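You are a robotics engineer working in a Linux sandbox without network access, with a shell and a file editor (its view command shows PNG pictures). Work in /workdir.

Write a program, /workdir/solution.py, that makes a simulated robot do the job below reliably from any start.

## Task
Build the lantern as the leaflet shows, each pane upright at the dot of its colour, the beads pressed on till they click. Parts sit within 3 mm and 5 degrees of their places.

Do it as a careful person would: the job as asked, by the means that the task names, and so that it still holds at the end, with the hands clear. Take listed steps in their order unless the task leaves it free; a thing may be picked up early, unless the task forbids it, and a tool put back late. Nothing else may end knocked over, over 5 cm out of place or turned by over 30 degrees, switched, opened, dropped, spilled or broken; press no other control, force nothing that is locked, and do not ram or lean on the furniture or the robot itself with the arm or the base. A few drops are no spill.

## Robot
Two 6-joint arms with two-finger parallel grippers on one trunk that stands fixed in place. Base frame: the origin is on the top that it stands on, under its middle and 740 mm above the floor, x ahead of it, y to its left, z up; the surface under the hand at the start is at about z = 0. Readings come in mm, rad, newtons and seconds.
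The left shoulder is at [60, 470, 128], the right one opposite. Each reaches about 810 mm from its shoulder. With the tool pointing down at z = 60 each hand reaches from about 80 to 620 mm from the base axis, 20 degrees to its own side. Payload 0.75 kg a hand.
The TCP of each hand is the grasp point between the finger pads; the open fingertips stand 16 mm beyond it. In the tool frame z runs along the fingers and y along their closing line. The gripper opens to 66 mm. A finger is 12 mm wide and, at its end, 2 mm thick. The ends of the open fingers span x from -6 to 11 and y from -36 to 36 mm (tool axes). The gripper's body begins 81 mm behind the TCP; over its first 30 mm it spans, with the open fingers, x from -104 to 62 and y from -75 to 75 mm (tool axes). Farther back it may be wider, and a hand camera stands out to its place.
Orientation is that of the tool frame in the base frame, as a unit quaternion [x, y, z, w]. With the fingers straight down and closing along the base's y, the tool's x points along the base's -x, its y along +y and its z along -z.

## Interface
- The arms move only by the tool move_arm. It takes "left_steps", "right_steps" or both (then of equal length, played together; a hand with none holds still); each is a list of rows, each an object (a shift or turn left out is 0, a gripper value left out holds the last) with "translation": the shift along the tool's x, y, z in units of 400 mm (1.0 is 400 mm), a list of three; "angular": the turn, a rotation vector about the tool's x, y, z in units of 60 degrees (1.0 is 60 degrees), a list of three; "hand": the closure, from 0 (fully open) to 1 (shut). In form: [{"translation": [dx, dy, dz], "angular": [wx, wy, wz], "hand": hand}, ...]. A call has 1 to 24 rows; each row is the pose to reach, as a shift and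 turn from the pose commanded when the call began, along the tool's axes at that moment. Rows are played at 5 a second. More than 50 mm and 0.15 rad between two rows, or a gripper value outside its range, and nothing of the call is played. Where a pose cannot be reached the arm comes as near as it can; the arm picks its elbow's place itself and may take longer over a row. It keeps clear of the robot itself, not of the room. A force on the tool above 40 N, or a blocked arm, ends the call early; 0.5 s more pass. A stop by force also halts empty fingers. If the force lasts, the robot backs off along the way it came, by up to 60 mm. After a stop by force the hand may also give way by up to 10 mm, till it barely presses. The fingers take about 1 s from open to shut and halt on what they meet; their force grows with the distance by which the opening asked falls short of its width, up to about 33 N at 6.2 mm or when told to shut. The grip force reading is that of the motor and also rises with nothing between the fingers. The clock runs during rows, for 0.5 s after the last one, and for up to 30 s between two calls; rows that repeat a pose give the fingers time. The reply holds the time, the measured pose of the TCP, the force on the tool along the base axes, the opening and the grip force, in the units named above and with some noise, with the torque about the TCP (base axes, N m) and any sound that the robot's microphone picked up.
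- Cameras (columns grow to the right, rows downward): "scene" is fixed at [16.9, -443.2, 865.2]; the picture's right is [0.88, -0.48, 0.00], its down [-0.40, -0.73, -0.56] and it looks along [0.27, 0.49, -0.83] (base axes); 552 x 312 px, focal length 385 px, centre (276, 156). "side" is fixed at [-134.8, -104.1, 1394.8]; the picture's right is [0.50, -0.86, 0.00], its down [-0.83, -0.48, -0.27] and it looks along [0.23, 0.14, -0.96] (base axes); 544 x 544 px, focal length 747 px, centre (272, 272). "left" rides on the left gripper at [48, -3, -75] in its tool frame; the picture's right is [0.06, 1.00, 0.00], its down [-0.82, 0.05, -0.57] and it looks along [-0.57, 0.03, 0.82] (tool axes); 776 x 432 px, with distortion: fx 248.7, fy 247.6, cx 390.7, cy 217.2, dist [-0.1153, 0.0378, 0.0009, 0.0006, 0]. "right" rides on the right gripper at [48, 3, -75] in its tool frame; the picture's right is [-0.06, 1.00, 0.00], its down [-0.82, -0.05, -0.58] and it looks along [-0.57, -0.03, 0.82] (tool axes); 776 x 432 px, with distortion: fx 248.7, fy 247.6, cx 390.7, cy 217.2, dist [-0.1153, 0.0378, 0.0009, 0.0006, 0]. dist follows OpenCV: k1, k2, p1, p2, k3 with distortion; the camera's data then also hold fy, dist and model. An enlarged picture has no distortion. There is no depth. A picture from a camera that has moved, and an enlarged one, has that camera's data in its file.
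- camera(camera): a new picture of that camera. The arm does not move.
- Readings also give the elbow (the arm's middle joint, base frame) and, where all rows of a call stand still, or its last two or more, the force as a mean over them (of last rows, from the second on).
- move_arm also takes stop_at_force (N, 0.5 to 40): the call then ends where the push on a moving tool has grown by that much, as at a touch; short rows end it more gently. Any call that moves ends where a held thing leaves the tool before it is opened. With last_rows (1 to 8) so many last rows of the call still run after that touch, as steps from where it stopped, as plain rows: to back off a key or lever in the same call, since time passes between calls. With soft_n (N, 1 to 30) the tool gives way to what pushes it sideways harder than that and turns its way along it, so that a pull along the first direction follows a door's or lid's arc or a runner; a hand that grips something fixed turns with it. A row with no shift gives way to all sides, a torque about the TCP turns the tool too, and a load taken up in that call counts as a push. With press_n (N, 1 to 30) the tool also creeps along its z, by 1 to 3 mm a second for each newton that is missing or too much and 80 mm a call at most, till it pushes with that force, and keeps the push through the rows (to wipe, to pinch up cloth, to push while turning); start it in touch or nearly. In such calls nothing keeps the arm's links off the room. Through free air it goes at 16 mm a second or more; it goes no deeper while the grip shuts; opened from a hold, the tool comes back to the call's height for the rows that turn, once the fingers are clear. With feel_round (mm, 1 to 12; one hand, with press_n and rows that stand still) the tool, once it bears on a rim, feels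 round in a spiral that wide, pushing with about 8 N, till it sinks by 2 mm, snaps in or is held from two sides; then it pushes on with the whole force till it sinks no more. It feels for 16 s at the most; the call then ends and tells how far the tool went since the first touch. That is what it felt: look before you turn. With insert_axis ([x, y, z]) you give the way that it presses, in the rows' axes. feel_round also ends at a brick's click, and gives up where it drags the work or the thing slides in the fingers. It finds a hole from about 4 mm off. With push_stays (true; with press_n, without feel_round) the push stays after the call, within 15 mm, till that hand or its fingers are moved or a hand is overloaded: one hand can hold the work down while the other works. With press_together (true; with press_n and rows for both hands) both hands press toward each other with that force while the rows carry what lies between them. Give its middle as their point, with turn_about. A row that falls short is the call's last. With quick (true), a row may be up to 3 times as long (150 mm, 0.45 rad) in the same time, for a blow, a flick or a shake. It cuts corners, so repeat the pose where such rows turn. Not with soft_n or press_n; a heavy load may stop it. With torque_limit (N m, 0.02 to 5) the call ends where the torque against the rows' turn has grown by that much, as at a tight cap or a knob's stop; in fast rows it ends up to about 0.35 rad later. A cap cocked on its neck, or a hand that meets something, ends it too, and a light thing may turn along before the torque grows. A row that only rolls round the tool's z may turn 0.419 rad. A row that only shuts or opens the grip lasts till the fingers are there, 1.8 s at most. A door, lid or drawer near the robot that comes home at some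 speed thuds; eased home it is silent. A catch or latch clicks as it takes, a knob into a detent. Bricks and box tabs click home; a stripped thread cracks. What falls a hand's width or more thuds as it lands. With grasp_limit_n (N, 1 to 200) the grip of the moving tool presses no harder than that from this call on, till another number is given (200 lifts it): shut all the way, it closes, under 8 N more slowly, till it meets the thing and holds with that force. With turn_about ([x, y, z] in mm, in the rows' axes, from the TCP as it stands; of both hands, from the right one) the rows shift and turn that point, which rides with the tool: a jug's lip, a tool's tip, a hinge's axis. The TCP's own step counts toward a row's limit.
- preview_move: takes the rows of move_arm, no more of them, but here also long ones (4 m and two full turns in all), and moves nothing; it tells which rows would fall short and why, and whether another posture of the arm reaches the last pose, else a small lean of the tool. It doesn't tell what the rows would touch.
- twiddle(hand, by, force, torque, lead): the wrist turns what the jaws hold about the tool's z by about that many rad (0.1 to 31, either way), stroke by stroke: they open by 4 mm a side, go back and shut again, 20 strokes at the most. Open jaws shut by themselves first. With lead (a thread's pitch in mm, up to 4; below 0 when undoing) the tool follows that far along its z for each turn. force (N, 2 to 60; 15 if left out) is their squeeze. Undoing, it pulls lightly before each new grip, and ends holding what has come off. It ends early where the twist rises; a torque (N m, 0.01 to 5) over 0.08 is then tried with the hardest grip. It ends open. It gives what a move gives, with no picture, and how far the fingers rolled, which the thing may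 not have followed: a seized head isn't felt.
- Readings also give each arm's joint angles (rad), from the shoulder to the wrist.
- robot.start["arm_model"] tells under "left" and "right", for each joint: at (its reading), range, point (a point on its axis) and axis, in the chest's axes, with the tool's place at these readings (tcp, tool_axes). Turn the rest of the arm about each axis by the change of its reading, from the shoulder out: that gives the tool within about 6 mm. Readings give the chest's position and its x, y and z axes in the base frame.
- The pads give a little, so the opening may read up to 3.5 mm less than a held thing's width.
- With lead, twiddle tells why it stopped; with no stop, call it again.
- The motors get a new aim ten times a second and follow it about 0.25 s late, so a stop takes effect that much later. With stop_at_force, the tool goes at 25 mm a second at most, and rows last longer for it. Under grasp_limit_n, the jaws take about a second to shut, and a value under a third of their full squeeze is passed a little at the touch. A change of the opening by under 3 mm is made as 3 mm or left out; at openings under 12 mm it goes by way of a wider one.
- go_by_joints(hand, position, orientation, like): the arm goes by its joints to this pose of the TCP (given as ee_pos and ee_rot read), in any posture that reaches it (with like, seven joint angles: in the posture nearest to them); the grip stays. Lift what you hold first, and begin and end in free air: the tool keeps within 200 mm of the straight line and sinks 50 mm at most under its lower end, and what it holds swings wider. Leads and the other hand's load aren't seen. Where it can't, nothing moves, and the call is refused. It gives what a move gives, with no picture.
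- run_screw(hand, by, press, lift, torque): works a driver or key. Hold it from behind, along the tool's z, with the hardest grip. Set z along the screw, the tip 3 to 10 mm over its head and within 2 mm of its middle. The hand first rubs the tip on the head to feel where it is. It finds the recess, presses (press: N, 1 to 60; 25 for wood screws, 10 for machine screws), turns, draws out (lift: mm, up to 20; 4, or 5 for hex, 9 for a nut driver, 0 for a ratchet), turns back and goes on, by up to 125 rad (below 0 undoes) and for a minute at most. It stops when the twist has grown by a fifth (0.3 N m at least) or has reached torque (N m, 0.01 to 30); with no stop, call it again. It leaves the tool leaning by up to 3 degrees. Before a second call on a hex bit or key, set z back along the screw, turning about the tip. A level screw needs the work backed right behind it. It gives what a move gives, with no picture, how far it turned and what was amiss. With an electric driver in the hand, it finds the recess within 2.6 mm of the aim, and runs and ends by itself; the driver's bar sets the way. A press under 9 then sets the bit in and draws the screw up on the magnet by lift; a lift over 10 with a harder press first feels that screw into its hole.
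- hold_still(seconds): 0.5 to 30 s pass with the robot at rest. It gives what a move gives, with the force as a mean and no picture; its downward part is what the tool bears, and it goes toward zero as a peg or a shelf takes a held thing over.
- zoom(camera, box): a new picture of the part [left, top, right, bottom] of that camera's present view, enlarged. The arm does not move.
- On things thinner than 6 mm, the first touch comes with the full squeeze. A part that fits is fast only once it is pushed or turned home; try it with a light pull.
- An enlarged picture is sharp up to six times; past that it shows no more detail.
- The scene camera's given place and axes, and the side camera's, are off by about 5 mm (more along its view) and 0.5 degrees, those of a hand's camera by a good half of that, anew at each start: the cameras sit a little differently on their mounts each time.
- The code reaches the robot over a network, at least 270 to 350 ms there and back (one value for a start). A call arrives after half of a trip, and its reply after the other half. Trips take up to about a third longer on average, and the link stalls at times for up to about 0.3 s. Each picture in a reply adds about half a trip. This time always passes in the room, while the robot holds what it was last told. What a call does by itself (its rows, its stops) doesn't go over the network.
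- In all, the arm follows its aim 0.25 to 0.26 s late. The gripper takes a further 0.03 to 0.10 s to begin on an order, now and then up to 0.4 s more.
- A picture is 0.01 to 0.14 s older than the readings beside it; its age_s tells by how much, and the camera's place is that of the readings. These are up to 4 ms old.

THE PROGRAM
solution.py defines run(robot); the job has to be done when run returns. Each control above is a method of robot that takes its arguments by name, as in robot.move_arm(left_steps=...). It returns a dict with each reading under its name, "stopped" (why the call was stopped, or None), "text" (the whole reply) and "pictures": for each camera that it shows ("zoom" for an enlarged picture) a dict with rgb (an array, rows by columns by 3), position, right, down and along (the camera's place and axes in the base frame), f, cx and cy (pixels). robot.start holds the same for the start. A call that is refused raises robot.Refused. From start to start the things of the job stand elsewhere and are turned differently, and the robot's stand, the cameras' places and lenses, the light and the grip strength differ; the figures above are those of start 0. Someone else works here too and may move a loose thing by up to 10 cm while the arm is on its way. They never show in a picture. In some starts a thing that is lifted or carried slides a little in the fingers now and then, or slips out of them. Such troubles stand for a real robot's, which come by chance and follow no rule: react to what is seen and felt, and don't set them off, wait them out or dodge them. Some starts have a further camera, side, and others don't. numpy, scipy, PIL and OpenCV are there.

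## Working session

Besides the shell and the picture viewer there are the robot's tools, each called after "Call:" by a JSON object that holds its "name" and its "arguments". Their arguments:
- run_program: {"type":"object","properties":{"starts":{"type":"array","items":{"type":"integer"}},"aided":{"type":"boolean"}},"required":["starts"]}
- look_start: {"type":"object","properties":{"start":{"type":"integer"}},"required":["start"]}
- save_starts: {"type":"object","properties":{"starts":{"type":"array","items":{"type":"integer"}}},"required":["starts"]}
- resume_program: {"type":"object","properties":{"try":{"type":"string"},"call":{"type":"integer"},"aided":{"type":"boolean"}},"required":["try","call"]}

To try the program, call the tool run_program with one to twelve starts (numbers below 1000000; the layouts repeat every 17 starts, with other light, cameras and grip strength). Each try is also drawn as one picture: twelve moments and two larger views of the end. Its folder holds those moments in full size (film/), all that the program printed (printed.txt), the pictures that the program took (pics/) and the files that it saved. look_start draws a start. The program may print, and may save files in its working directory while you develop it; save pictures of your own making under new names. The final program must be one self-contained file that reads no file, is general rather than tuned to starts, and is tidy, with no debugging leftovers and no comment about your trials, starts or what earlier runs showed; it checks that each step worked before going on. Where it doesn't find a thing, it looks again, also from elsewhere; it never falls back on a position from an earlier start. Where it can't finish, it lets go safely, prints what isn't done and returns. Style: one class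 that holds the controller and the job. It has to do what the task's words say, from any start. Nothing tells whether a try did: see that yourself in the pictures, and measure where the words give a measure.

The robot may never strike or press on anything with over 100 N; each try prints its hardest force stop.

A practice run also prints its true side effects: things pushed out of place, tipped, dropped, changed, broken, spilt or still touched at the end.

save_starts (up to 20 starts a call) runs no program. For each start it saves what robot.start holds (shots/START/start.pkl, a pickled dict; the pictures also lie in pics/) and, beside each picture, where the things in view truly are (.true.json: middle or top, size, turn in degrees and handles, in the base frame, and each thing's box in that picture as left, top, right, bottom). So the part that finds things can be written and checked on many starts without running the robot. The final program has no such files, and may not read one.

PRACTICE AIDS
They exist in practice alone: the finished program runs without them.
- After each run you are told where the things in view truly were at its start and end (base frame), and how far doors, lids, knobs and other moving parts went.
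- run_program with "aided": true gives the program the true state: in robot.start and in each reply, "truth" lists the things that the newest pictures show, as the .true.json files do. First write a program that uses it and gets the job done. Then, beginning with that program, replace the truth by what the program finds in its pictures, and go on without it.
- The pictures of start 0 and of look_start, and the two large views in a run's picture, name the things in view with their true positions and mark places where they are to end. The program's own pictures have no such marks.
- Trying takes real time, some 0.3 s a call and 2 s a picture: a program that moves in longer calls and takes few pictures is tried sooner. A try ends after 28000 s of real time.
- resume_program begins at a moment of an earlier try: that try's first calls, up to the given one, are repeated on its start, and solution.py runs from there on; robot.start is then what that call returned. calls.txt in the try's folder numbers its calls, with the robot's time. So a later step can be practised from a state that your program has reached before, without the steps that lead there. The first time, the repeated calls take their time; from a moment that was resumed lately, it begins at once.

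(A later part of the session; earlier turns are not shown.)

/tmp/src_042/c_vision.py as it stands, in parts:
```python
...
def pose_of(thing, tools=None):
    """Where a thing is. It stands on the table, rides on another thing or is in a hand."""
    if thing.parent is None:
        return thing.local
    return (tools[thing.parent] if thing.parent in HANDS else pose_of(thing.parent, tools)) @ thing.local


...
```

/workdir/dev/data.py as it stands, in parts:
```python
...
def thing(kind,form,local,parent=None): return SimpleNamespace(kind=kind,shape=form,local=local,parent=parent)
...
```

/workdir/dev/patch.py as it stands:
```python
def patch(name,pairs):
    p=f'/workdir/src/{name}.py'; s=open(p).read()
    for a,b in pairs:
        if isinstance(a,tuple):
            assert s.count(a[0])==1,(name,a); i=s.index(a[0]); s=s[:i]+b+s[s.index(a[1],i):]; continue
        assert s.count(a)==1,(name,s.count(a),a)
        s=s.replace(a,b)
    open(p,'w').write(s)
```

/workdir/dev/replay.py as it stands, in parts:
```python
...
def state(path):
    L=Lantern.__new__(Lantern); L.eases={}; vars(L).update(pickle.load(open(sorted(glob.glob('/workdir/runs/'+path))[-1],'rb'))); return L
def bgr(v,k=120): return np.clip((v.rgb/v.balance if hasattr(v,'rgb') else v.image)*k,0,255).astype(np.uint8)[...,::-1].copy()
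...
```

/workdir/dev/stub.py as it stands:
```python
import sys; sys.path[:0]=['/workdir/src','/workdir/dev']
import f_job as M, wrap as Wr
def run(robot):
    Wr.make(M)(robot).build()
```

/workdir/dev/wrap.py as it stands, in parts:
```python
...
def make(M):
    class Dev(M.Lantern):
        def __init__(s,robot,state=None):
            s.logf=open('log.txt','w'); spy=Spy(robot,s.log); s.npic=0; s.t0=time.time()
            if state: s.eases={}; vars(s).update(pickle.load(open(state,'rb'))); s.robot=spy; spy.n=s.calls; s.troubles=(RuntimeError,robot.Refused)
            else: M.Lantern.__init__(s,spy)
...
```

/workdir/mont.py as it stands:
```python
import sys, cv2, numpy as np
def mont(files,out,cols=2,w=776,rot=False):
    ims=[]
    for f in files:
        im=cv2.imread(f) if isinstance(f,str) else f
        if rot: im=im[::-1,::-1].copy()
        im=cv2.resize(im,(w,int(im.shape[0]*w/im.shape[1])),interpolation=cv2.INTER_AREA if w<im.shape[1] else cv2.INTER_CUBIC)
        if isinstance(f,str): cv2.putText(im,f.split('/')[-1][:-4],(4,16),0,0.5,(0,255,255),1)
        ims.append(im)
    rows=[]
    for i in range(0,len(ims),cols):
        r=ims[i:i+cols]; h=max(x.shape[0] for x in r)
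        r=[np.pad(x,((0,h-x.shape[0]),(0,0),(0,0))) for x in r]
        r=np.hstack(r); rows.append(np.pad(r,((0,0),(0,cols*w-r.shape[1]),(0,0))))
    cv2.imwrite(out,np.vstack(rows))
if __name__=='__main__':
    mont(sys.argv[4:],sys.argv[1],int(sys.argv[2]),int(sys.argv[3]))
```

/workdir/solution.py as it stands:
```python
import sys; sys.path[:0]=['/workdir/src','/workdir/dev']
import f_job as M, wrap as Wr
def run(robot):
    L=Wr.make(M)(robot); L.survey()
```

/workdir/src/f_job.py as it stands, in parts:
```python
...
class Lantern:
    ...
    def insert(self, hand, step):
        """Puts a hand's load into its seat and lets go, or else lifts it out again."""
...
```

```bash
cd /workdir && for s in 89 72 53 67; do grep -v "try_out\|fallen\|CHECK" runs/049_start$s/log.txt | cut -c1-230; done; cd dev; python3 evalfar.py 049_start89 049_start72 049_start53 049_start67 | grep -v close | cut -c1-90; cd ..; python3 mont.py m1.png 5 380 $(ls runs/049_start89/pics/*zoom.png | sed -n 8,27p)
```

```text
[21 42s] find_base (73.3 304.5 0.0|0.0 0.0 63.1)
[67 146s] calibrate True (99.8 270.3 0.0|0.0 0.0 60.6) {'green': 2, 'blue': 1, 'red': 3, 'yellow': 0} [0.38 1.16 0.25 0.37 0.21 0.44 0.22 0.63 0.57 0.35 0.37 0.71 0.59 0.41]
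[67 146s] find leaflet 0.28@502,-26
[67 146s] find block 0.30@360,-214
[67 146s] find_panes green:0.40 blue:0.59 red:0.50 yellow:0.56
[67 146s] find roof 0.52@360,286
[67 146s] find post 0.38@249,-96 0.45@208,15 0.50@325,-35 0.41@181,-43
[67 146s] find light 0.50@298,129
[67 146s] find bead 0.31@77,-207 0.34@238,-269 0.37@241,-196 0.27@327,-79
[67 146s] take_stock True
[21 43s] find_base (75.7 295.7 0.0|0.0 0.0 63.0)
[69 166s] calibrate True (100.1 266.6 0.0|0.0 0.0 60.6) {'green': 2, 'blue': 1, 'red': 3, 'yellow': 0} [0.38 0.21 0.29 0.34 0.43 0.19 0.49 0.58 0.91 0.36 0.68 0.88 0.27 0.58]
[69 166s] find leaflet 0.25@505,-30
[69 166s] find block 0.38@363,-216
[69 166s] find_panes green:0.45 blue:0.63 red:0.45 yellow:0.65
[69 166s] find roof 0.57@362,283
[69 166s] find post 0.55@250,-99 0.64@326,-39 0.56@209,11 0.54@182,-45
[69 166s] find light 0.49@299,126
[69 166s] find bead 0.39@240,-272 0.33@79,-209 0.39@242,-199 0.34@329,-81
[69 166s] take_stock True
[21 44s] find_base (345.1 178.5 0.0|0.0 0.0 4.9)
[69 171s] calibrate True (340.5 185.5 0.0|0.0 0.0 3.4) {'green': 0, 'blue': 3, 'red': 1, 'yellow': 2} [0.27 0.26 0.39 0.46 0.27 0.3  0.24 0.24 0.26 0.36 0.42 0.67 0.24 0.18 0.51 0.3 ]
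[69 171s] find leaflet 0.37@518,163
[69 171s] find block 0.40@374,-118
[69 171s] find_panes green:0.31 blue:0.65 red:0.59 yellow:0.72
[69 171s] find roof 0.56@317,398
[69 171s] find post 0.47@237,28 0.58@253,88 0.62@490,485 0.64@498,422
[69 171s] find light 0.28@450,367
[69 171s] find bead 0.52@227,-54 0.42@283,-113 0.47@278,33 0.44@81,43
[69 171s] take_stock True
[21 42s] find_base (86.1 220.7 0.0|0.0 0.0 1.5)
[68 150s] calibrate True (90.2 225.1 0.0|0.0 0.0 -0.3) {'green': 2, 'blue': 1, 'red': 3, 'yellow': 0} [0.24 0.33 0.21 0.19 0.22 0.43 0.26 0.12 0.35 0.35 0.62 0.56 0.21 0.33 0.6  0.4 ]
[68 150s] find leaflet 0.39@550,-71
[68 150s] find block 0.42@328,-255
[68 150s] find_panes green:0.51 blue:0.46 red:0.57 yellow:0.59
[68 150s] find roof 0.55@256,442
[68 150s] find post 0.62@475,9 0.62@154,2 0.60@330,-92 0.66@364,313
[68 150s] find light 0.44@458,95
[68 150s] find bead 0.51@227,-58 0.51@221,-112 0.43@320,-32 0.44@221,40
[68 150s] take_stock True
049_start89 (99.8 270.3 0.0|0.0 0.0 60.6)
   l [ 0.2  1.6 -1.1 -0.3  2.  -1.2] gain 0.55 mean [-2.2 -3.9] max 6.3 (6.8 -3.0 6.5|-0.1
   l [-0.7  1.7 -1.2 -0.3  2.1 -0.9] gain 0.65 mean [-2.3  1.7] max 6.3 (1.3 0.6 -0.9|-0.1
   l [-0.8  1.6 -1.  -0.2  1.7 -1.6] gain 0.60 mean [-2.4 -0.2] max 4.4 (-0.0 0.4 0.0|-0.2
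   r [-0.2  1.6 -1.1  0.3  2.   1.2] gain 0.87 mean [ 2.1 -4.7] max 5.4 (-0.1 1.5 3.6|1.0 
   r [ 0.8  1.7 -1.2  0.3  2.1  0.9] gain 0.64 mean [-2.  -2.4] max 5.1 (3.8 0.7 -0.7|-0.3
   r [ 0.8  1.6 -1.   0.2  1.7  1.6] gain 0.65 mean [-1.1 -2.6] max 3.5 (3.7 -2.0 0.4|0.0 
   l [-0.4  2.  -1.6 -0.5  1.6 -1.5] gain 0.64 mean [-1.1 -0.7] max 2.2 (2.0 -0.2 -0.9|-0.
   l [-1.4  1.4 -1.1  0.5  2.1  0.6] gain 0.65 mean [-2.1  2.5] max 7.9 (0.5 -2.3 -1.6|-0.
   r [ 1.4  0.9 -0.8  0.8  0.8  0.6] gain 0.71 mean [-0. -0.] max 0.5 (2.1 0.7 2.4|0.0 -0.
   r [ 1.6  1.4 -1.3  0.   0.9  1.6] gain 0.64 mean [-1.5 -0.6] max 3.6 (1.1 -1.8 1.5|-0.2
049_start72 (100.1 266.6 0.0|0.0 0.0 60.6)
   l [ 0.2  1.6 -1.1 -0.3  2.  -1.2] gain 0.53 mean [-0.7 -2.2] max 4.0 (4.9 -8.6 2.8|-0.7
   l [-0.7  1.7 -1.2 -0.3  2.1 -0.9] gain 0.69 mean [-0.2  0.6] max 3.7 (0.5 2.1 0.2|0.3 0
   l [-0.6  1.6 -1.1 -0.4  1.6 -1.7] gain 0.61 mean [-0.1  0.5] max 2.1 (-0.6 1.7 0.7|0.2 
   r [-0.2  1.6 -1.1  0.3  2.   1.2] gain 0.89 mean [-0.9 -1. ] max 2.1 (-1.7 -0.5 4.1|0.4
   r [ 0.8  1.7 -1.2  0.3  2.1  0.9] gain 0.70 mean [-0.3 -0.6] max 2.5 (1.8 1.0 -0.4|-0.0
   r [ 0.8  1.6 -1.   0.2  1.7  1.6] gain 0.72 mean [-0.6 -0.7] max 2.0 (3.0 -1.6 1.2|-0.0
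   l [-0.5  1.9 -1.6 -0.4  1.6 -1.6] gain 0.65 mean [ 0.1 -0. ] max 1.0 (0.8 0.9 0.4|0.1 -
   l [ 0.3  2.2 -1.8 -0.8  1.8 -1.1] gain 0.65 mean [-0.5 -1. ] max 1.9 (0.5 0.1 -0.0|-0.1
   r [ 1.4  1.  -0.9  0.9  0.8  0.6] gain 0.70 mean [ 0.4 -0.3] max 1.2 (0.4 1.1 1.7|0.1 -
   r [ 0.7  0.9 -0.5  0.8  1.2  2.1] gain 0.70 mean [-0.7  0.5] max 1.7 (-0.9 -1.5 -0.4|-0
049_start53 (340.5 185.5 0.0|0.0 0.0 3.4)
   l [ 0.2  1.6 -1.1 -0.3  2.  -1.2] gain 0.73 mean [0.6 0.3] max 1.2 (-0.2 0.1 -0.7|-0.0 
   l [-0.7  1.7 -1.2 -0.3  2.1 -0.9] gain 0.64 mean [-0.7 -0.1] max 2.5 (-0.9 1.4 0.1|0.2 
   l [-0.6  1.6 -1.1 -0.4  1.6 -1.7] gain 0.69 mean [0.1 0.4] max 1.5 (0.2 -0.2 -0.5|-0.1 
   r [-0.2  1.6 -1.1  0.3  2.   1.2] gain 0.00 mean [0. 0.] max 0.0 (0.0 -0.0 0.0|0.0 -0.0
   r [ 0.8  1.7 -1.2  0.3  2.1  0.9] gain 0.71 mean [0.7 0.3] max 2.0 (-0.7 2.4 0.6|0.2 0.
   r [ 0.8  1.6 -1.   0.2  1.7  1.6] gain 0.72 mean [-0.   0.3] max 1.2 (0.7 1.1 0.7|0.2 -
   l [-0.2  1.5 -1.3 -0.5  1.8 -1.1] gain 0.66 mean [ 0.  -0.1] max 1.1 (1.0 -1.0 -0.6|-0.
   l [-0.7  2.  -1.7 -0.1  1.3 -2.7] gain 0.74 mean [0.2 1. ] max 2.2 (0.5 0.8 -0.1|0.1 0.
   r [ 0.8  1.1 -1.1  1.1  0.9  0.4] gain 0.65 mean [ 0.3 -0.2] max 1.4 (1.3 1.6 0.8|0.5 -
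   r [ 0.5  1.9 -1.7  0.9  1.2  1.8] gain 0.61 mean [0.3 0.4] max 1.7 (1.8 1.9 0.1|0.2 -0.
049_start67 (90.2 225.1 0.0|0.0 0.0 -0.3)
   l [ 0.2  1.6 -1.1 -0.3  2.  -1.2] gain 0.73 mean [-0.5  0.5] max 0.8 (-1.1 0.9 1.4|0.2 
   l [-0.8  1.7 -1.2 -0.3  2.1 -0.9] gain 0.70 mean [0.4 0.9] max 2.0 (0.1 1.3 0.4|0.2 -0.
   l [-0.8  1.6 -1.  -0.2  1.7 -1.6] gain 0.70 mean [-0.2  0.8] max 1.6 (-0.4 0.4 0.4|0.1 
   r [-0.2  1.6 -1.1  0.3  2.   1.2] gain 0.64 mean [2.9 0.6] max 4.4 (1.4 -9.0 5.2|-0.5 -
   r [ 0.7  1.7 -1.2  0.3  2.1  0.9] gain 0.72 mean [ 1.3 -0.1] max 2.4 (-1.4 -0.9 -0.1|0.
   r [ 0.8  1.6 -1.   0.2  1.7  1.6] gain 0.77 mean [1.4 0.1] max 2.5 (-1.9 -0.1 -0.3|0.0 
   l [-0.4  1.8 -1.5 -0.6  2.  -1.1] gain 0.63 mean [0.5 0.9] max 2.0 (0.2 0.5 0.2|0.1 -0.
   l [-1.5  1.1 -0.7  0.6  2.1  0.8] gain 0.76 mean [0.7 0.6] max 1.7 (0.4 -0.4 -0.3|-0.1 
   r [ 1.3  1.2 -1.3  1.   0.8  0.4] gain 0.66 mean [-0.7 -0.4] max 1.6 (0.3 -1.5 -0.2|-0.
   r [ 0.6  1.1 -0.8  0.9  1.2  1.9] gain 0.71 mean [0.5 0.3] max 0.9 (-1.3 1.0 -0.0|0.1 0
```

View /workdir/m1.png

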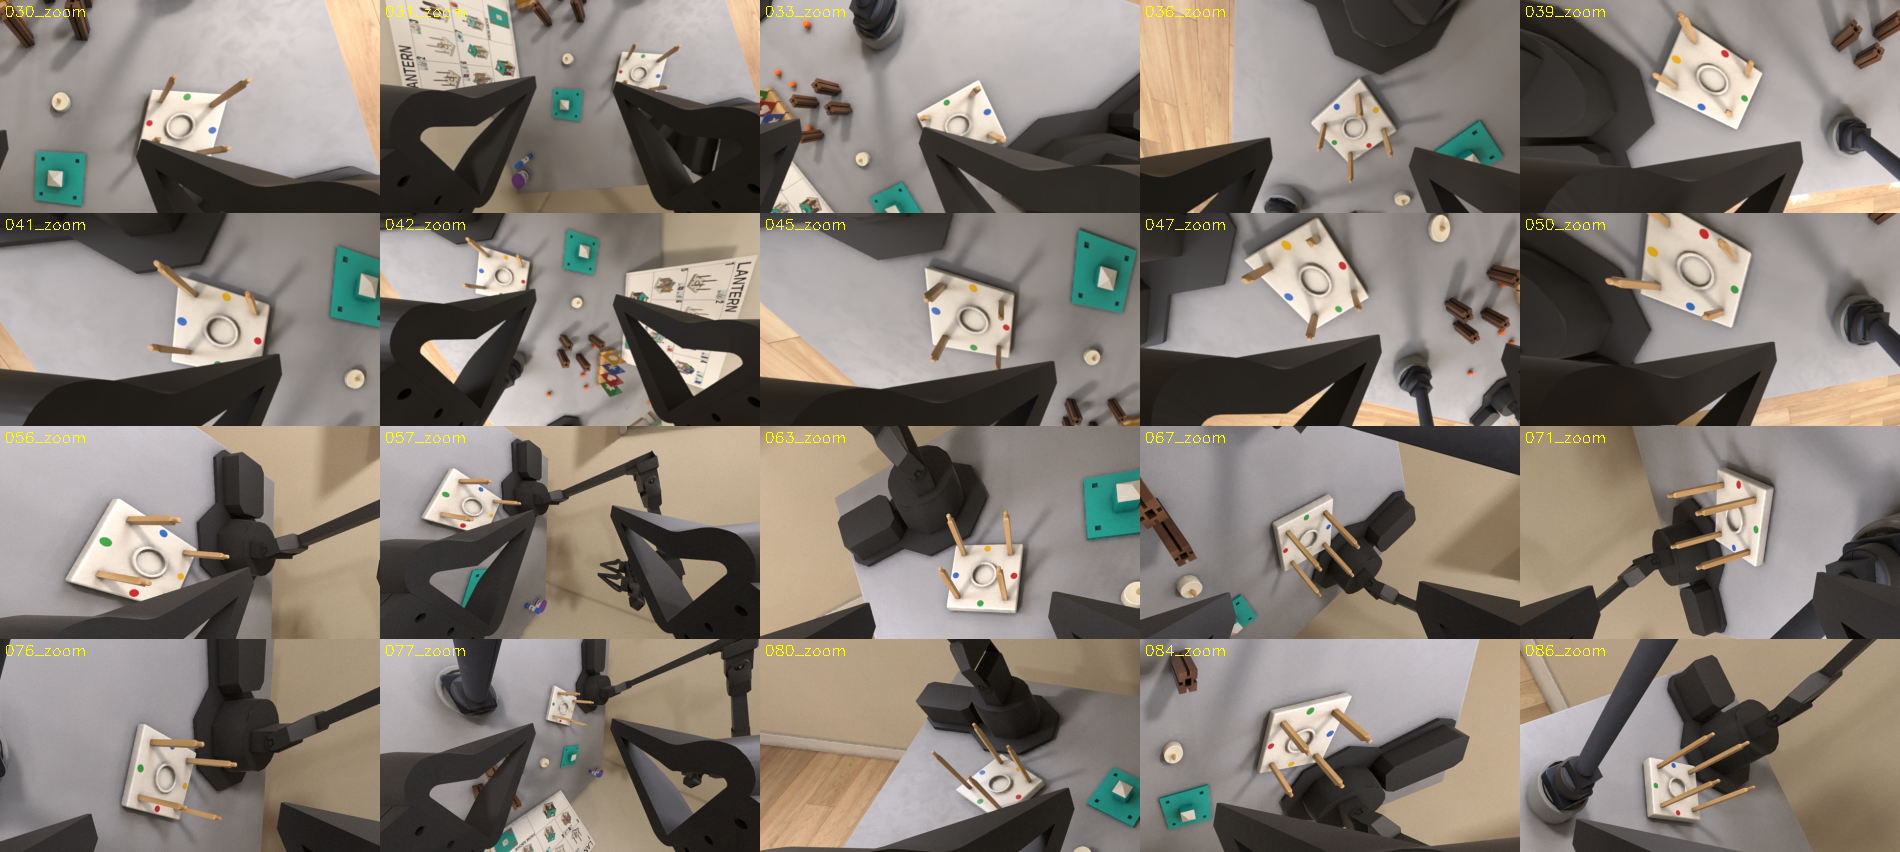

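```bash
cd /workdir && cat > /tmp/p7.py <<'EOF'
import sys; sys.path.insert(0,'/workdir/dev')
from patch import patch
patch('f_job',[
('''        self.barred = {hand: [] for hand in HANDS}
''','''        self.barred = {hand: [] for hand in HANDS}      # postures that an arm has failed at
        self.duds = []                                  # spots where a close look found nothing
'''),
('''            if thing.likeness > 0.08 and apart > 17:
''','''            if thing.likeness > 0.08 and apart > 17:
                thing.likeness *= 0.3 ** sum(np.linalg.norm(dud - thing.local[:2, 3]) < 25 for dud in self.duds)
'''),
('''        if not found:
            raise RuntimeError(f"the {thing.kind} isn't where it was")
''','''        if not found:
            self.duds.append(pose_of(thing)[:2, 3])
            raise RuntimeError(f"the {thing.kind} isn't where it was")
'''),
])
EOF
python3 /tmp/p7.py; sed -i 's/if state: s.eases={};/if state: s.eases={}; s.duds=[];/' dev/wrap.py; sed -i 's/L.eases={}; vars/L.eases={}; L.duds=[]; vars/' dev/replay.py; cd dev; (OMP_NUM_THREADS=1 python3 dry.py 0-8 > /tmp/d1.txt 2>&1 & OMP_NUM_THREADS=1 python3 dry.py 9-16 > /tmp/d2.txt 2>&1; wait); cut -c1-260 /tmp/d1.txt /tmp/d2.txt
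```

```text
0 OK  [320.  52.]  li:L0 po:L10 po:L20 po:L10 po:L10 pa:R20 pa:R50 pa:R60~L20 pa:L40 ro:L20 be:L10 be:L20 be:L10 be:L10 34s
1 OK  [370. -48.]  li:L10_R0 po:R10 po:R20 po:R20 po:L20 pa:R20 pa:R10 pa:R40 pa:R10 ro:L30 be:R10 be:R10 be:R20 be:R20 21s
2 OK  [346. 185.]  li:L0 po:L10 po:L10 po:L10 po:L10 pa:R40~L40 pa:L40 pa:R40~L40 pa:L20 ro:L20 be:L10 be:L10 be:L10 be:L20 31s
3 OK  [187.  47.]  li:R10 po:L10 po:L10 po:L10 po:L20 pa:R20 pa:R40~L40 pa:R10 pa:R10 ro:L20 be:L10 be:L10 be:R10 be:L10 30s
4 OK  [ 95. 269.]  li:L0 po:L10 po:L10 po:L10 po:L20 pa:R40~L40 pa:R40~L40 pa:R40~L40 pa:R40~L40 ro:L10 be:L10 be:L30 be:L30 be:R20_L10 33s
5 OK  [155.  49.]  li:L0 po:L10 po:L10 po:L10 po:L20 pa:R20 pa:R10 pa:R40~L40 pa:L30 ro:L20 be:L10 be:L10 be:L10 be:R20 26s
6 OK  [358. 186.]  li:L0 po:L0 po:L10 po:L10 po:L10 pa:R40~L40 pa:R40~L40 pa:R40~L40 pa:L40 ro:L10 be:L10 be:L10 be:L10 be:L10 26s
7 OK  [430. -70.]  li:R10 po:R20 po:L30 po:L30 po:R50 pa:R20 pa:R40 pa:R20 pa:R20 ro:L30 be:R20 be:R20 be:R10 be:R10 13s
9 OK  [297. -87.]  li:R0 po:L20 po:R10 po:L40 po:L20 pa:R10 pa:R10 pa:R10 pa:R0 ro:L20 be:R10 be:R10 be:R20 be:R20 22s
10 OK  [225.  78.]  li:R20_L0 po:L10 po:L10 po:R0 po:L10 pa:L10 pa:L10 pa:L10 pa:L10 ro:R10 be:L10 be:L10 be:L10 be:L10 22s
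11 OK  [274. 156.]  li:L0 po:L10 po:L10 po:L10 po:L10 pa:R50 pa:L40 pa:L50 pa:L30 ro:L10 be:L10 be:L10 be:L10 be:L10 21s
12 OK  [357. 113.]  li:L0 po:L20 po:L10 po:L10 po:L10 pa:R60~L20 pa:R50 pa:R40 pa:R60~L20 ro:L20 be:L10 be:L10 be:L10 be:R20 35s
13 OK  [467. -24.]  li:L50f po:L40 po:L30 po:L40 po:L10_R30 pa:R20 pa:R40~L40 pa:R20 pa:R40 ro:L40 be:L30 be:L20 be:R20 be:R20 29s
14 OK  [319.  63.]  li:L0 po:L20 po:L10 po:L20 po:L20 pa:R20 pa:R30 pa:R20 pa:R50~L20 ro:L20 be:L10 be:L10 be:R20 be:L10 24s
15 OK  [275.  50.]  li:L0 po:R20 po:L10 po:L10 po:L10 pa:R40~L40 pa:R20 pa:R20 pa:R20 ro:L10 be:L10 be:L10 be:L10 be:R10 24s
```

```bash
cd /workdir && cp dev/stub.py solution.py && rm -rf /tmp/src_050 && cp -r src /tmp/src_050
```

```text
(no output)
```

Call:
{"name": "run_program", "arguments": {"starts": [97,98,99,100,101,102,103,104,105,106,107,108]}}

```text
start 97: the program ran to its end; ended at 1694 s after 782 calls; force stops 0; side effects: none; picture: runs/050_start97/film.png
truly, at the start (base frame, mm): lantern base middle [357.0, 113.0, 62.0], turned -90.0 degrees; battery tea light middle [134.0, 265.0, 18.0], turned -167.0 degrees; grooved post middle [401.0, 1.0, 45.0], turned 143.0 degrees; grooved post middle [247.0, 74.0, 45.0], turned -153.0 degrees; grooved post middle [45.0, 131.0, 45.0], turned 111.0 degrees; grooved post middle [134.0, -110.0, 45.0], turned -3.0 degrees; lantern pane middle [316.0, -202.0, 51.0], turned -20.0 degrees; lantern pane middle [281.0, -299.0, 51.0], turned -20.0 degrees; lantern pane middle [332.0, -158.0, 51.0], turned -20.0 degrees; lantern pane middle [298.0, -252.0, 51.0], turned -20.0 degrees; lantern roof middle [374.0, 387.0, 21.0], turned 107.0 degrees; cap bead middle [94.0, -31.0, 9.0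], turned 135.0 degrees; cap bead middle [178.0, -206.0, 9.0], turned -96.0 degrees; cap bead middle [338.0, -13.0, 9.0], turned -75.0 degrees; cap bead middle [285.0, -5.0, 9.0], turned -103.0 degrees; slotted block middle [307.0, -227.0, 11.0], turned -110.0 degrees
truly, at the end (base frame, mm): lantern base middle [358.0, 112.0, 62.0], turned -91.0 degrees; battery tea light middle [358.0, 112.0, 38.0], turned -3.0 degrees; grooved post middle [400.0, 69.0, 65.0], turned 93.0 degrees; grooved post middle [315.0, 70.0, 65.0], turned -2.0 degrees; grooved post middle [317.0, 155.0, 65.0], turned -90.0 degrees; grooved post middle [401.0, 153.0, 65.0], turned -179.0 degrees; lantern pane middle [400.0, 111.0, 65.0], turned 88.0 degrees; lantern pane middle [359.0, 154.0, 65.0], turned 178.0 degrees; lantern pane middle [357.0, 69.0, 65.0], turned 179.0 degrees; lantern pane middle [317.0, 113.0, 65.0], turned 88.0 degrees; lantern roof middle [358.0, 112.0, 131.0], turned -2.0 degrees; cap bead middle [317.0, 154.0, 125.0], turned -78.0 degrees; cap bead middle [400.0, 69.0, 125.0], turned 4.0 degrees; cap bead middle [316.0, 70.0, 125.0], turned -142.0 degrees; cap bead middle [401.0, 153.0, 125.0], turned 138.0 degrees; slotted block middle [304.0, -236.0, 11.0], turned -109.0 degrees
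The lantern is built.

start 98: the program ran to its end; ended at 2202 s after 988 calls; force stops 3, the hardest at 60 N; side effects: none; picture: runs/050_start98/film.png
truly, at the start (base frame, mm): lantern base middle [467.0, -24.0, 62.0], turned -2.0 degrees; battery tea light middle [339.0, 387.0, 18.0], turned -174.0 degrees; grooved post middle [214.0, 211.0, 45.0], turned -10.0 degrees; grooved post middle [312.0, 41.0, 45.0], turned -136.0 degrees; grooved post middle [389.0, 570.0, 45.0], turned -46.0 degrees; grooved post middle [511.0, 383.0, 45.0], turned -6.0 degrees; lantern pane middle [340.0, -138.0, 51.0], turned 2.0 degrees; lantern pane middle [343.0, -241.0, 51.0], turned 2.0 degrees; lantern pane middle [339.0, -91.0, 51.0], turned 2.0 degrees; lantern pane middle [341.0, -191.0, 51.0], turned 2.0 degrees; lantern roof middle [419.0, 234.0, 21.0], turned -91.0 degrees; cap bead middle [128.0, -62.0, 9.0], turned -28.0 degrees; cap bead middle [120.0, -13.0, 9.0], turned -11.0 degrees; cap bead middle [326.0, 124.0, 9.0], turned -81.0 degrees; cap bead middle [212.0, -20.0, 9.0], turned -34.0 degrees; slotted block middle [341.0, -164.0, 11.0], turned -88.0 degrees
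truly, at the end (base frame, mm): lantern base middle [458.0, -19.0, 62.0], turned -3.0 degrees; battery tea light middle [457.0, -19.0, 38.0], turned -77.0 degrees; grooved post middle [502.0, 20.0, 65.0], turned -5.0 degrees; grooved post middle [414.0, -59.0, 65.0], turned -93.0 degrees; grooved post middle [497.0, -63.0, 65.0], turned -2.0 degrees; grooved post middle [417.0, 24.0, 65.0], turned 88.0 degrees; lantern pane middle [459.0, 22.0, 65.0], turned 178.0 degrees; lantern pane middle [415.0, -17.0, 65.0], turned -93.0 degrees; lantern pane middle [499.0, -22.0, 65.0], turned 87.0 degrees; lantern pane middle [455.0, -61.0, 65.0], turned 178.0 degrees; lantern roof middle [458.0, -19.0, 131.0], turned -93.0 degrees; cap bead middle [498.0, -63.0, 125.0], turned -145.0 degrees; cap bead middle [418.0, 24.0, 125.0], turned 175.0 degrees; cap bead middle [502.0, 21.0, 125.0], turned -151.0 degrees; cap bead middle [414.0, -60.0, 125.0], turned -82.0 degrees
Looking again, as the left arm was stopped on its way.
Looking again, as the left arm was stopped on its way.
Looking again, as the left arm was stopped on its way.
Looking again, as the fingers missed the pane.
The lantern is built.

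start 99: the program ran to its end; ended at 1546 s after 721 calls; force stops 0; side effects: none; picture: runs/050_start99/film.png
truly, at the start (base frame, mm): lantern base middle [319.0, 63.0, 62.0], turned 40.0 degrees; battery tea light middle [141.0, 121.0, 18.0], turned 19.0 degrees; grooved post middle [285.0, -81.0, 45.0], turned -126.0 degrees; grooved post middle [46.0, 139.0, 45.0], turned 118.0 degrees; grooved post middle [221.0, 262.0, 45.0], turned -49.0 degrees; grooved post middle [110.0, 62.0, 45.0], turned 101.0 degrees; lantern pane middle [291.0, -244.0, 51.0], turned 14.0 degrees; lantern pane middle [316.0, -343.0, 51.0], turned 14.0 degrees; lantern pane middle [280.0, -198.0, 51.0], turned 14.0 degrees; lantern pane middle [304.0, -295.0, 51.0], turned 14.0 degrees; lantern roof middle [315.0, 308.0, 21.0], turned -176.0 degrees; cap bead middle [149.0, -23.0, 9.0], turned -20.0 degrees; cap bead middle [77.0, -181.0, 9.0], turned 5.0 degrees; cap bead middle [201.0, -100.0, 9.0], turned 178.0 degrees; cap bead middle [110.0, -58.0, 9.0], turned -108.0 degrees; leaflet middle [602.0, 20.0, 133.0], turned -85.0 degrees
truly, at the end (base frame, mm): lantern base middle [319.0, 63.0, 62.0], turned 40.0 degrees; battery tea light middle [319.0, 63.0, 38.0], turned 149.0 degrees; grooved post middle [314.0, 4.0, 65.0], turned 130.0 degrees; grooved post middle [260.0, 68.0, 65.0], turned 42.0 degrees; grooved post middle [379.0, 58.0, 65.0], turned -50.0 degrees; grooved post middle [325.0, 122.0, 65.0], turned 128.0 degrees; lantern pane middle [292.0, 95.0, 65.0], turned -140.0 degrees; lantern pane middle [287.0, 37.0, 65.0], turned -50.0 degrees; lantern pane middle [352.0, 90.0, 65.0], turned 131.0 degrees; lantern pane middle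 [346.0, 31.0, 65.0], turned -140.0 degrees; lantern roof middle [320.0, 63.0, 131.0], turned -50.0 degrees; cap bead middle [260.0, 68.0, 125.0], turned -10.0 degrees; cap bead middle [314.0, 4.0, 125.0], turned -76.0 degrees; cap bead middle [325.0, 122.0, 125.0], turned -131.0 degrees; cap bead middle [379.0, 58.0, 125.0], turned -40.0 degrees; slotted block middle [298.0, -270.0, 11.0], turned -76.0 degrees
The lantern is built.

start 100: the program ran to its end; ended at 1936 s after 928 calls; force stops 0; side effects: none; picture: runs/050_start100/film.png
truly, at the start (base frame, mm): lantern base middle [275.0, 50.0, 62.0], turned -89.0 degrees; battery tea light middle [284.0, 205.0, 18.0], turned -122.0 degrees; grooved post middle [222.0, 339.0, 45.0], turned 56.0 degrees; grooved post middle [417.0, 211.0, 45.0], turned -135.0 degrees; grooved post middle [378.0, 412.0, 45.0], turned -29.0 degrees; grooved post middle [113.0, 136.0, 45.0], turned -168.0 degrees; lantern pane middle [454.0, -145.0, 51.0], turned -9.0 degrees; lantern pane middle [438.0, -247.0, 51.0], turned -9.0 degrees; lantern pane middle [461.0, -98.0, 51.0], turned -9.0 degrees; lantern pane middle [446.0, -197.0, 51.0], turned -9.0 degrees; lantern roof middle [269.0, 446.0, 21.0], turned 75.0 degrees; cap bead middle [228.0, -58.0, 9.0], turned -151.0 degrees; cap bead middle [117.0, -82.0, 9.0], turned -94.0 degrees; cap bead middle [365.0, -74.0, 9.0], turned 130.0 degrees; cap bead middle [89.0, -15.0, 9.0], turned -140.0 degrees; slotted block middle [450.0, -171.0, 11.0], turned -99.0 degrees
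truly, at the end (base frame, mm): lantern base middle [274.0, 49.0, 62.0], turned -89.0 degrees; battery tea light middle [274.0, 49.0, 38.0], turned -151.0 degrees; grooved post middle [231.0, 90.0, 65.0], turned -89.0 degrees; grooved post middle [317.0, 8.0, 65.0], turned 4.0 degrees; grooved post middle [315.0, 92.0, 65.0], turned -90.0 degrees; grooved post middle [233.0, 7.0, 65.0], turned -179.0 degrees; lantern pane middle [315.0, 50.0, 65.0], turned 91.0 degrees; lantern pane middle [273.0, 91.0, 65.0], turned -179.0 degrees; lantern pane middle [275.0, 7.0, 65.0], turned 1.0 degrees; lantern pane middle [232.0, 48.0, 65.0], turned -88.0 degrees; lantern roof middle [274.0, 49.0, 131.0], turned -88.0 degrees; cap bead middle [231.0, 90.0, 125.0], turned 69.0 degrees; cap bead middle [315.0, 92.0, 125.0], turned -73.0 degrees; cap bead middle [233.0, 6.0, 125.0], turned 4.0 degrees; cap bead middle [317.0, 8.0, 125.0], turned 43.0 degrees
The lantern is built.

start 101: the program ran to its end; ended at 1912 s after 922 calls; force stops 0; side effects: none; picture: runs/050_start101/film.png
truly, at the start (base frame, mm): lantern base middle [90.0, 223.0, 62.0], turned 0.0 degrees; battery tea light middle [457.0, 95.0, 18.0], turned -20.0 degrees; grooved post middle [364.0, 312.0, 45.0], turned 79.0 degrees; grooved post middle [154.0, 0.0, 45.0], turned 154.0 degrees; grooved post middle [475.0, 8.0, 45.0], turned 155.0 degrees; grooved post middle [331.0, -93.0, 45.0], turned 65.0 degrees; lantern pane middle [328.0, -229.0, 51.0], turned 2.0 degrees; lantern pane middle [332.0, -332.0, 51.0], turned 2.0 degrees; lantern pane middle [327.0, -182.0, 51.0], turned 2.0 degrees; lantern pane middle [330.0, -282.0, 51.0], turned 2.0 degrees; lantern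 roof middle [255.0, 441.0, 21.0], turned -10.0 degrees; cap bead middle [222.0, 39.0, 9.0], turned 33.0 degrees; cap bead middle [223.0, -114.0, 9.0], turned 40.0 degrees; cap bead middle [321.0, -33.0, 9.0], turned -149.0 degrees; cap bead middle [229.0, -60.0, 9.0], turned -127.0 degrees; slotted block middle [329.0, -256.0, 11.0], turned -88.0 degrees
truly, at the end (base frame, mm): lantern base middle [94.0, 213.0, 62.0], turned -5.0 degrees; battery tea light middle [94.0, 214.0, 38.0], turned -175.0 degrees; grooved post middle [140.0, 251.0, 65.0], turned -5.0 degrees; grooved post middle [48.0, 176.0, 65.0], turned -4.0 degrees; grooved post middle [56.0, 259.0, 65.0], turned -6.0 degrees; grooved post middle [132.0, 168.0, 65.0], turned -98.0 degrees; lantern pane middle [98.0, 256.0, 65.0], turned 174.0 degrees; lantern pane middle [52.0, 218.0, 65.0], turned -96.0 degrees; lantern pane middle [136.0, 209.0, 65.0], turned -95.0 degrees; lantern pane middle [90.0, 172.0, 65.0], turned 174.0 degrees; lantern roof middle [94.0, 213.0, 131.0], turned 174.0 degrees; cap bead middle [132.0, 168.0, 125.0], turned 28.0 degrees; cap bead middle [56.0, 259.0, 125.0], turned 28.0 degrees; cap bead middle [48.0, 176.0, 125.0], turned 139.0 degrees; cap bead middle [140.0, 251.0, 125.0], turned -122.0 degrees; slotted block middle [329.0, -246.0, 11.0], turned -89.0 degrees
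Looking again, as the roof isn't where it was.
The lantern is built.

start 102: the program ran to its end; ended at 2721 s after 1334 calls; force stops 0; side effects: none; picture: runs/050_start102/film.png
truly, at the start (base frame, mm): lantern base middle [320.0, 52.0, 62.0], turned 156.0 degrees; battery tea light middle [261.0, 355.0, 18.0], turned 102.0 degrees; grooved post middle [165.0, 96.0, 45.0], turned -75.0 degrees; grooved post middle [85.0, 229.0, 45.0], turned 174.0 degrees; grooved post middle [268.0, 280.0, 45.0], turned 59.0 degrees; grooved post middle [344.0, 208.0, 45.0], turned -125.0 degrees; lantern pane middle [238.0, -161.0, 51.0], turned -5.0 degrees; lantern pane middle [228.0, -263.0, 51.0], turned -5.0 degrees; lantern pane middle [242.0, -114.0, 51.0], turned -5.0 degrees; lantern pane middle [233.0, -214.0, 51.0], turned -5.0 degrees; lantern roof middle [357.0, 515.0, 21.0], turned 36.0 degrees; cap bead middle [140.0, 6.0, 9.0], turned -158.0 degrees; cap bead middle [86.0, -159.0, 9.0], turned -105.0 degrees; cap bead middle [124.0, -33.0, 9.0], turned -102.0 degrees; cap bead middle [193.0, -39.0, 9.0], turned -4.0 degrees; leaflet middle [564.0, 2.0, 133.0], turned -85.0 degrees
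truly, at the end (base frame, mm): lantern base middle [309.0, 67.0, 62.0], turned 156.0 degrees; battery tea light middle [309.0, 67.0, 38.0], turned 40.0 degrees; grooved post middle [365.0, 88.0, 65.0], turned -114.0 degrees; grooved post middle [254.0, 45.0, 65.0], turned 156.0 degrees; grooved post middle [288.0, 122.0, 65.0], turned 65.0 degrees; grooved post middle [331.0, 11.0, 65.0], turned -26.0 degrees; lantern pane middle [293.0, 29.0, 65.0], turned -23.0 degrees; lantern pane middle [348.0, 50.0, 65.0], turned 66.0 degrees; lantern pane middle [272.0, 84.0, 65.0], turned -114.0 degrees; lantern pane middle [327.0, 105.0, 65.0], turned -25.0 degrees; lantern roof middle [310.0, 66.0, 131.0], turned 156.0 degrees; cap bead middle [365.0, 88.0, 125.0], turned -46.0 degrees; cap bead middle [254.0, 45.0, 125.0], turned -25.0 degrees; cap bead middle [331.0, 11.0, 125.0], turned 26.0 degrees; cap bead middle [288.0, 122.0, 125.0], turned -5.0 degrees; glue stick lid middle [600.0, 610.0, 76.0], turned -40.0 degrees
Looking again, as the light isn't where it was.
The lantern is built.

start 103: the program ran to its end; ended at 2724 s after 1314 calls; force stops 0; side effects: lantern bead4 is still touched; picture: runs/050_start103/film.png
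truly, at the start (base frame, mm): lantern base middle [370.0, -48.0, 62.0], turned 165.0 degrees; battery tea light middle [104.0, 27.0, 18.0], turned 174.0 degrees; grooved post middle [157.0, -27.0, 45.0], turned 104.0 degrees; grooved post middle [331.0, 222.0, 45.0], turned 179.0 degrees; grooved post middle [99.0, 82.0, 45.0], turned 111.0 degrees; grooved post middle [225.0, 110.0, 45.0], turned -28.0 degrees; lantern pane middle [368.0, -238.0, 51.0], turned -23.0 degrees; lantern pane middle [328.0, -333.0, 51.0], turned -23.0 degrees; lantern pane middle [386.0, -194.0, 51.0], turned -23.0 degrees; lantern pane middle [347.0, -287.0, 51.0], turned -23.0 degrees; lantern roof middle [535.0, 275.0, 21.0], turned 175.0 degrees; cap bead middle [54.0, -143.0, 9.0], turned 136.0 degrees; cap bead middle [129.0, -117.0, 9.0], turned -74.0 degrees; cap bead middle [266.0, -127.0, 9.0], turned 50.0 degrees; cap bead middle [161.0, -252.0, 9.0], turned 68.0 degrees; slotted block middle [357.0, -262.0, 11.0], turned -113.0 degrees
truly, at the end (base frame, mm): lantern base middle [370.0, -47.0, 62.0], turned 167.0 degrees; battery tea light middle [370.0, -47.0, 38.0], turned -79.0 degrees; grooved post middle [339.0, 4.0, 65.0], turned -104.0 degrees; grooved post middle [420.0, -16.0, 65.0], turned -107.0 degrees; grooved post middle [320.0, -78.0, 65.0], turned 76.0 degrees; grooved post middle [401.0, -97.0, 65.0], turned -14.0 degrees; lantern pane middle [360.0, -87.0, 65.0], turned -14.0 degrees; lantern pane middle [410.0, -56.0, 65.0], turned -103.0 degrees; lantern pane middle [329.0, -37.0, 65.0], turned -103.0 degrees; lantern pane middle [379.0, -6.0, 65.0], turned -13.0 degrees; lantern roof middle [371.0, -46.0, 131.0], turned -103.0 degrees; cap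 bead middle [339.0, 4.0, 125.0], turned -158.0 degrees; cap bead middle [323.0, -14.0, 125.0], turned 73.0 degrees; cap bead middle [266.0, -127.0, 9.0], turned 50.0 degrees; cap bead middle [290.0, -472.0, 351.0], turned 85.0 degrees; slotted block middle [358.0, -262.0, 11.0], turned -112.0 degrees
Looking again, as the bead isn't seen at its place.
Looking again, as the bead isn't where it was.
Looking again, as the bead isn't where it was.
Looking again, as the bead isn't where it was.
Looking again, as the bead isn't where it was.
Looking again, as the bead can't be brought to its place as it is held.
Stopped, as the bead can't be brought to its place as it is held. Not fitted: bead, bead, bead.
The right hand finds no room to set the bead down.

start 104: the program ran to its end; ended at 1612 s after 773 calls; force stops 0; side effects: none; picture: runs/050_start104/film.png
truly, at the start (base frame, mm): lantern base middle [346.0, 185.0, 62.0], turned -177.0 degrees; battery tea light middle [455.0, 366.0, 18.0], turned 64.0 degrees; grooved post middle [258.0, 88.0, 45.0], turned 135.0 degrees; grooved post middle [504.0, 421.0, 45.0], turned 97.0 degrees; grooved post middle [241.0, 28.0, 45.0], turned 179.0 degrees; grooved post middle [495.0, 485.0, 45.0], turned 166.0 degrees; lantern pane middle [380.0, -91.0, 51.0], turned -6.0 degrees; lantern pane middle [369.0, -193.0, 51.0], turned -6.0 degrees; lantern pane middle [385.0, -44.0, 51.0], turned -6.0 degrees; lantern pane middle [374.0, -144.0, 51.0], turned -6.0 degrees; lantern roof middle [323.0, 397.0, 21.0], turned -68.0 degrees; cap bead middle [288.0, -113.0, 9.0], turned 63.0 degrees; cap bead middle [86.0, 43.0, 9.0], turned -101.0 degrees; cap bead middle [284.0, 32.0, 9.0],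 turned 15.0 degrees; cap bead middle [232.0, -54.0, 9.0], turned -145.0 degrees; slotted block middle [377.0, -117.0, 11.0], turned -96.0 degrees
truly, at the end (base frame, mm): lantern base middle [346.0, 185.0, 62.0], turned -177.0 degrees; battery tea light middle [346.0, 184.0, 38.0], turned -22.0 degrees; grooved post middle [301.0, 225.0, 65.0], turned -86.0 degrees; grooved post middle [390.0, 145.0, 65.0], turned -82.0 degrees; grooved post middle [385.0, 229.0, 65.0], turned 7.0 degrees; grooved post middle [306.0, 140.0, 65.0], turned 94.0 degrees; lantern pane middle [348.0, 142.0, 65.0], turned 3.0 degrees; lantern pane middle [387.0, 187.0, 65.0], turned -87.0 degrees; lantern pane middle [303.0, 183.0, 65.0], turned 93.0 degrees; lantern pane middle [343.0, 227.0, 65.0], turned 3.0 degrees; lantern roof middle [346.0, 185.0, 131.0], turned 93.0 degrees; cap bead middle [390.0, 145.0, 125.0], turned -18.0 degrees; cap bead middle [306.0, 140.0, 125.0], turned 54.0 degrees; cap bead middle [301.0, 224.0, 125.0], turned 54.0 degrees; cap bead middle [385.0, 229.0, 125.0], turned -129.0 degrees
The lantern is built.

start 105: the program ran to its end; ended at 2049 s after 976 calls; force stops 1, the hardest at 40 N; side effects: none; picture: runs/050_start105/film.png
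truly, at the start (base frame, mm): lantern base middle [187.0, 47.0, 62.0], turned -23.0 degrees; battery tea light middle [464.0, -26.0, 18.0], turned 8.0 degrees; grooved post middle [354.0, 102.0, 45.0], turned 95.0 degrees; grooved post middle [390.0, 9.0, 45.0], turned 165.0 degrees; grooved post middle [229.0, 210.0, 45.0], turned 80.0 degrees; grooved post middle [300.0, 112.0, 45.0], turned 71.0 degrees; lantern pane middle [303.0, -229.0, 51.0], turned 23.0 degrees; lantern pane middle [343.0, -324.0, 51.0], turned 23.0 degrees; lantern pane middle [284.0, -186.0, 51.0], turned 23.0 degrees; lantern pane middle [323.0, -278.0, 51.0], turned 23.0 degrees; lantern roof middle [308.0, 387.0, 21.0], turned 109.0 degrees; cap bead middle [154.0, -111.0, 9.0], turned 81.0 degrees; cap bead middle [154.0, -73.0, 9.0], turned 61.0 degrees; cap bead middle [300.0, -65.0, 9.0], turned -166.0 degrees; cap bead middle [227.0, -90.0, 9.0], turned 134.0 degrees; slotted block middle [313.0, -254.0, 11.0], turned -67.0 degrees
truly, at the end (base frame, mm): lantern base middle [189.0, 45.0, 62.0], turned -24.0 degrees; battery tea light middle [188.0, 45.0, 38.0], turned 69.0 degrees; grooved post middle [133.0, 25.0, 65.0], turned 66.0 degrees; grooved post middle [167.0, 101.0, 65.0], turned -25.0 degrees; grooved post middle [244.0, 66.0, 65.0], turned 70.0 degrees; grooved post middle [209.0, -10.0, 65.0], turned -114.0 degrees; lantern pane middle [205.0, 83.0, 65.0], turned 156.0 degrees; lantern pane middle [150.0, 62.0, 65.0], turned -115.0 degrees; lantern pane middle [227.0, 28.0, 65.0], turned 65.0 degrees; lantern pane middle [171.0, 8.0, 65.0], turned 155.0 degrees; lantern roof middle [188.0, 45.0, 131.0], turned -115.0 degrees; cap bead middle [168.0, 101.0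, 125.0], turned 97.0 degrees; cap bead middle [210.0, -10.0, 125.0], turned -61.0 degrees; cap bead middle [133.0, 24.0, 125.0], turned -125.0 degrees; cap bead middle [244.0, 66.0, 125.0], turned 22.0 degrees; slotted block middle [313.0, -255.0, 11.0], turned -66.0 degrees
The lantern is built.

start 106: the program ran to its end; ended at 2018 s after 952 calls; force stops 0; side effects: none; picture: runs/050_start106/film.png
truly, at the start (base frame, mm): lantern base middle [95.0, 269.0, 62.0], turned 61.0 degrees; battery tea light middle [295.0, 130.0, 18.0], turned -118.0 degrees; grooved post middle [180.0, -42.0, 45.0], turned -25.0 degrees; grooved post middle [324.0, -34.0, 45.0], turned 83.0 degrees; grooved post middle [206.0, 15.0, 45.0], turned 59.0 degrees; grooved post middle [248.0, -95.0, 45.0], turned -111.0 degrees; lantern pane middle [369.0, -186.0, 51.0], turned -15.0 degrees; lantern pane middle [342.0, -285.0, 51.0], turned -15.0 degrees; lantern pane middle [381.0, -141.0, 51.0], turned -15.0 degrees; lantern pane middle [355.0, -237.0, 51.0], turned -15.0 degrees; lantern roof middle [356.0, 288.0, 21.0], turned 68.0 degrees; cap bead middle [79.0, -206.0, 9.0], turned 66.0 degrees; cap bead middle [242.0, -194.0, 9.0], turned -98.0 degrees; cap bead middle [327.0, -76.0, 9.0], turned -143.0 degrees; cap bead middle [240.0, -268.0, 9.0], turned 23.0 degrees; slotted block middle [362.0, -212.0, 11.0], turned -105.0 degrees
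truly, at the end (base frame, mm): lantern base middle [95.0, 269.0, 62.0], turned 62.0 degrees; battery tea light middle [95.0, 269.0, 38.0], turned -147.0 degrees; grooved post middle [38.0, 251.0, 65.0], turned -118.0 degrees; grooved post middle [78.0, 325.0, 65.0], turned 63.0 degrees; grooved post middle [152.0, 286.0, 65.0], turned 60.0 degrees; grooved post middle [112.0, 212.0, 65.0], turned -28.0 degrees; lantern pane middle [58.0, 288.0, 65.0], turned 62.0 degrees; lantern pane middle [75.0, 232.0, 65.0], turned 152.0 degrees; lantern pane middle [115.0, 306.0, 65.0], turned 152.0 degrees; lantern pane middle [132.0, 248.0, 65.0], turned 62.0 degrees; lantern roof middle [95.0, 269.0, 131.0], turned 151.0 degrees; cap bead middle [38.0, 251.0, 125.0], turned -121.0 degrees; cap bead middle [112.0, 212.0, 125.0], turned -95.0 degrees; cap bead middle [78.0, 326.0, 125.0], turned 172.0 degrees; cap bead middle [152.0, 286.0, 125.0], turned 22.0 degrees; glue stick lid middle [600.0, 460.0, 76.0], turned -40.0 degrees
Looking again, as the bead isn't where it was.
The lantern is built.

start 107: the program ran to its end; ended at 1749 s after 838 calls; force stops 0; side effects: none; picture: runs/050_start107/film.png
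truly, at the start (base frame, mm): lantern base middle [155.0, 49.0, 62.0], turned -164.0 degrees; battery tea light middle [408.0, 200.0, 18.0], turned 138.0 degrees; grooved post middle [312.0, 66.0, 45.0], turned 156.0 degrees; grooved post middle [296.0, 121.0, 45.0], turned -109.0 degrees; grooved post middle [261.0, 194.0, 45.0], turned -92.0 degrees; grooved post middle [421.0, 74.0, 45.0], turned -3.0 degrees; lantern pane middle [455.0, -85.0, 51.0], turned -27.0 degrees; lantern pane middle [409.0, -177.0, 51.0], turned -27.0 degrees; lantern pane middle [477.0, -43.0, 51.0], turned -27.0 degrees; lantern pane middle [432.0, -132.0, 51.0], turned -27.0 degrees; lantern roof middle [405.0, 443.0, 21.0], turned -52.0 degrees; cap bead middle [140.0, -75.0, 9.0], turned -54.0 degrees; cap bead middle [114.0, -131.0, 9.0], turned 110.0 degrees; cap bead middle [309.0, -83.0, 9.0], turned 178.0 degrees; cap bead middle [154.0, -136.0, 9.0], turned 165.0 degrees; slotted block middle [443.0, -108.0, 11.0], turned -117.0 degrees
truly, at the end (base frame, mm): lantern base middle [155.0, 48.0, 62.0], turned -165.0 degrees; battery tea light middle [155.0, 48.0, 38.0], turned -57.0 degrees; grooved post middle [104.0, 78.0, 65.0], turned 14.0 degrees; grooved post middle [125.0, -3.0, 65.0], turned -76.0 degrees; grooved post middle [206.0, 18.0, 65.0], turned -168.0 degrees; grooved post middle [185.0, 99.0, 65.0], turned -165.0 degrees; lantern pane middle [166.0, 7.0, 65.0], turned 16.0 degrees; lantern pane middle [196.0, 59.0, 65.0], turned -75.0 degrees; lantern pane middle [114.0, 37.0, 65.0], turned 105.0 degrees; lantern pane middle [145.0, 88.0, 65.0], turned -165.0 degrees; lantern roof middle [154.0, 48.0, 131.0], turned 15.0 degrees; cap bead middle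 [206.0, 18.0, 125.0], turned 123.0 degrees; cap bead middle [104.0, 78.0, 125.0], turned 55.0 degrees; cap bead middle [185.0, 99.0, 125.0], turned -156.0 degrees; cap bead middle [125.0, -3.0, 125.0], turned 104.0 degrees
Looking again, as the fingers missed the bead.
The lantern is built.

start 108: the program ran to its end; ended at 1719 s after 823 calls; force stops 0; side effects: none; picture: runs/050_start108/film.png
truly, at the start (base frame, mm): lantern base middle [358.0, 186.0, 62.0], turned 75.0 degrees; battery tea light middle [418.0, 355.0, 18.0], turned -68.0 degrees; grooved post middle [413.0, 297.0, 45.0], turned -63.0 degrees; grooved post middle [87.0, 195.0, 45.0], turned 97.0 degrees; grooved post middle [123.0, 73.0, 45.0], turned -106.0 degrees; grooved post middle [396.0, 31.0, 45.0], turned 174.0 degrees; lantern pane middle [369.0, -139.0, 51.0], turned -10.0 degrees; lantern pane middle [352.0, -241.0, 51.0], turned -10.0 degrees; lantern pane middle [377.0, -93.0, 51.0], turned -10.0 degrees; lantern pane middle [360.0, -191.0, 51.0], turned -10.0 degrees; lantern roof middle [372.0, 591.0, 21.0], turned -67.0 degrees; cap bead middle [158.0, 112.0, 9.0], turned -179.0 degrees; cap bead middle [173.0, 41.0, 9.0], turned -109.0 degrees; cap bead middle [227.0, 83.0, 9.0], turned -65.0 degrees; cap bead middle [298.0, -1.0, 9.0], turned -155.0 degrees; slotted block middle [365.0, -165.0, 11.0], turned -100.0 degrees
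truly, at the end (base frame, mm): lantern base middle [358.0, 185.0, 62.0], turned 75.0 degrees; battery tea light middle [358.0, 185.0, 38.0], turned -158.0 degrees; grooved post middle [388.0, 134.0, 65.0], turned 74.0 degrees; grooved post middle [409.0, 215.0, 65.0], turned 76.0 degrees; grooved post middle [306.0, 155.0, 65.0], turned 165.0 degrees; grooved post middle [328.0, 237.0, 65.0], turned -103.0 degrees; lantern pane middle [317.0, 195.0, 65.0], turned 75.0 degrees; lantern pane middle [347.0, 145.0, 65.0], turned -15.0 degrees; lantern pane middle [369.0, 226.0, 65.0], turned -15.0 degrees; lantern pane middle [398.0, 174.0, 65.0], turned 75.0 degrees; lantern roof middle [357.0, 185.0, 131.0], turned 166.0 degrees; cap bead middle [387.0, 134.0, 125.0], turned -29.0 degrees; cap bead middle [409.0, 215.0, 125.0], turned 69.0 degrees; cap bead middle [306.0, 155.0, 125.0], turned -154.0 degrees; cap bead middle [328.0, 237.0, 125.0], turned -171.0 degrees
The lantern is built.
```

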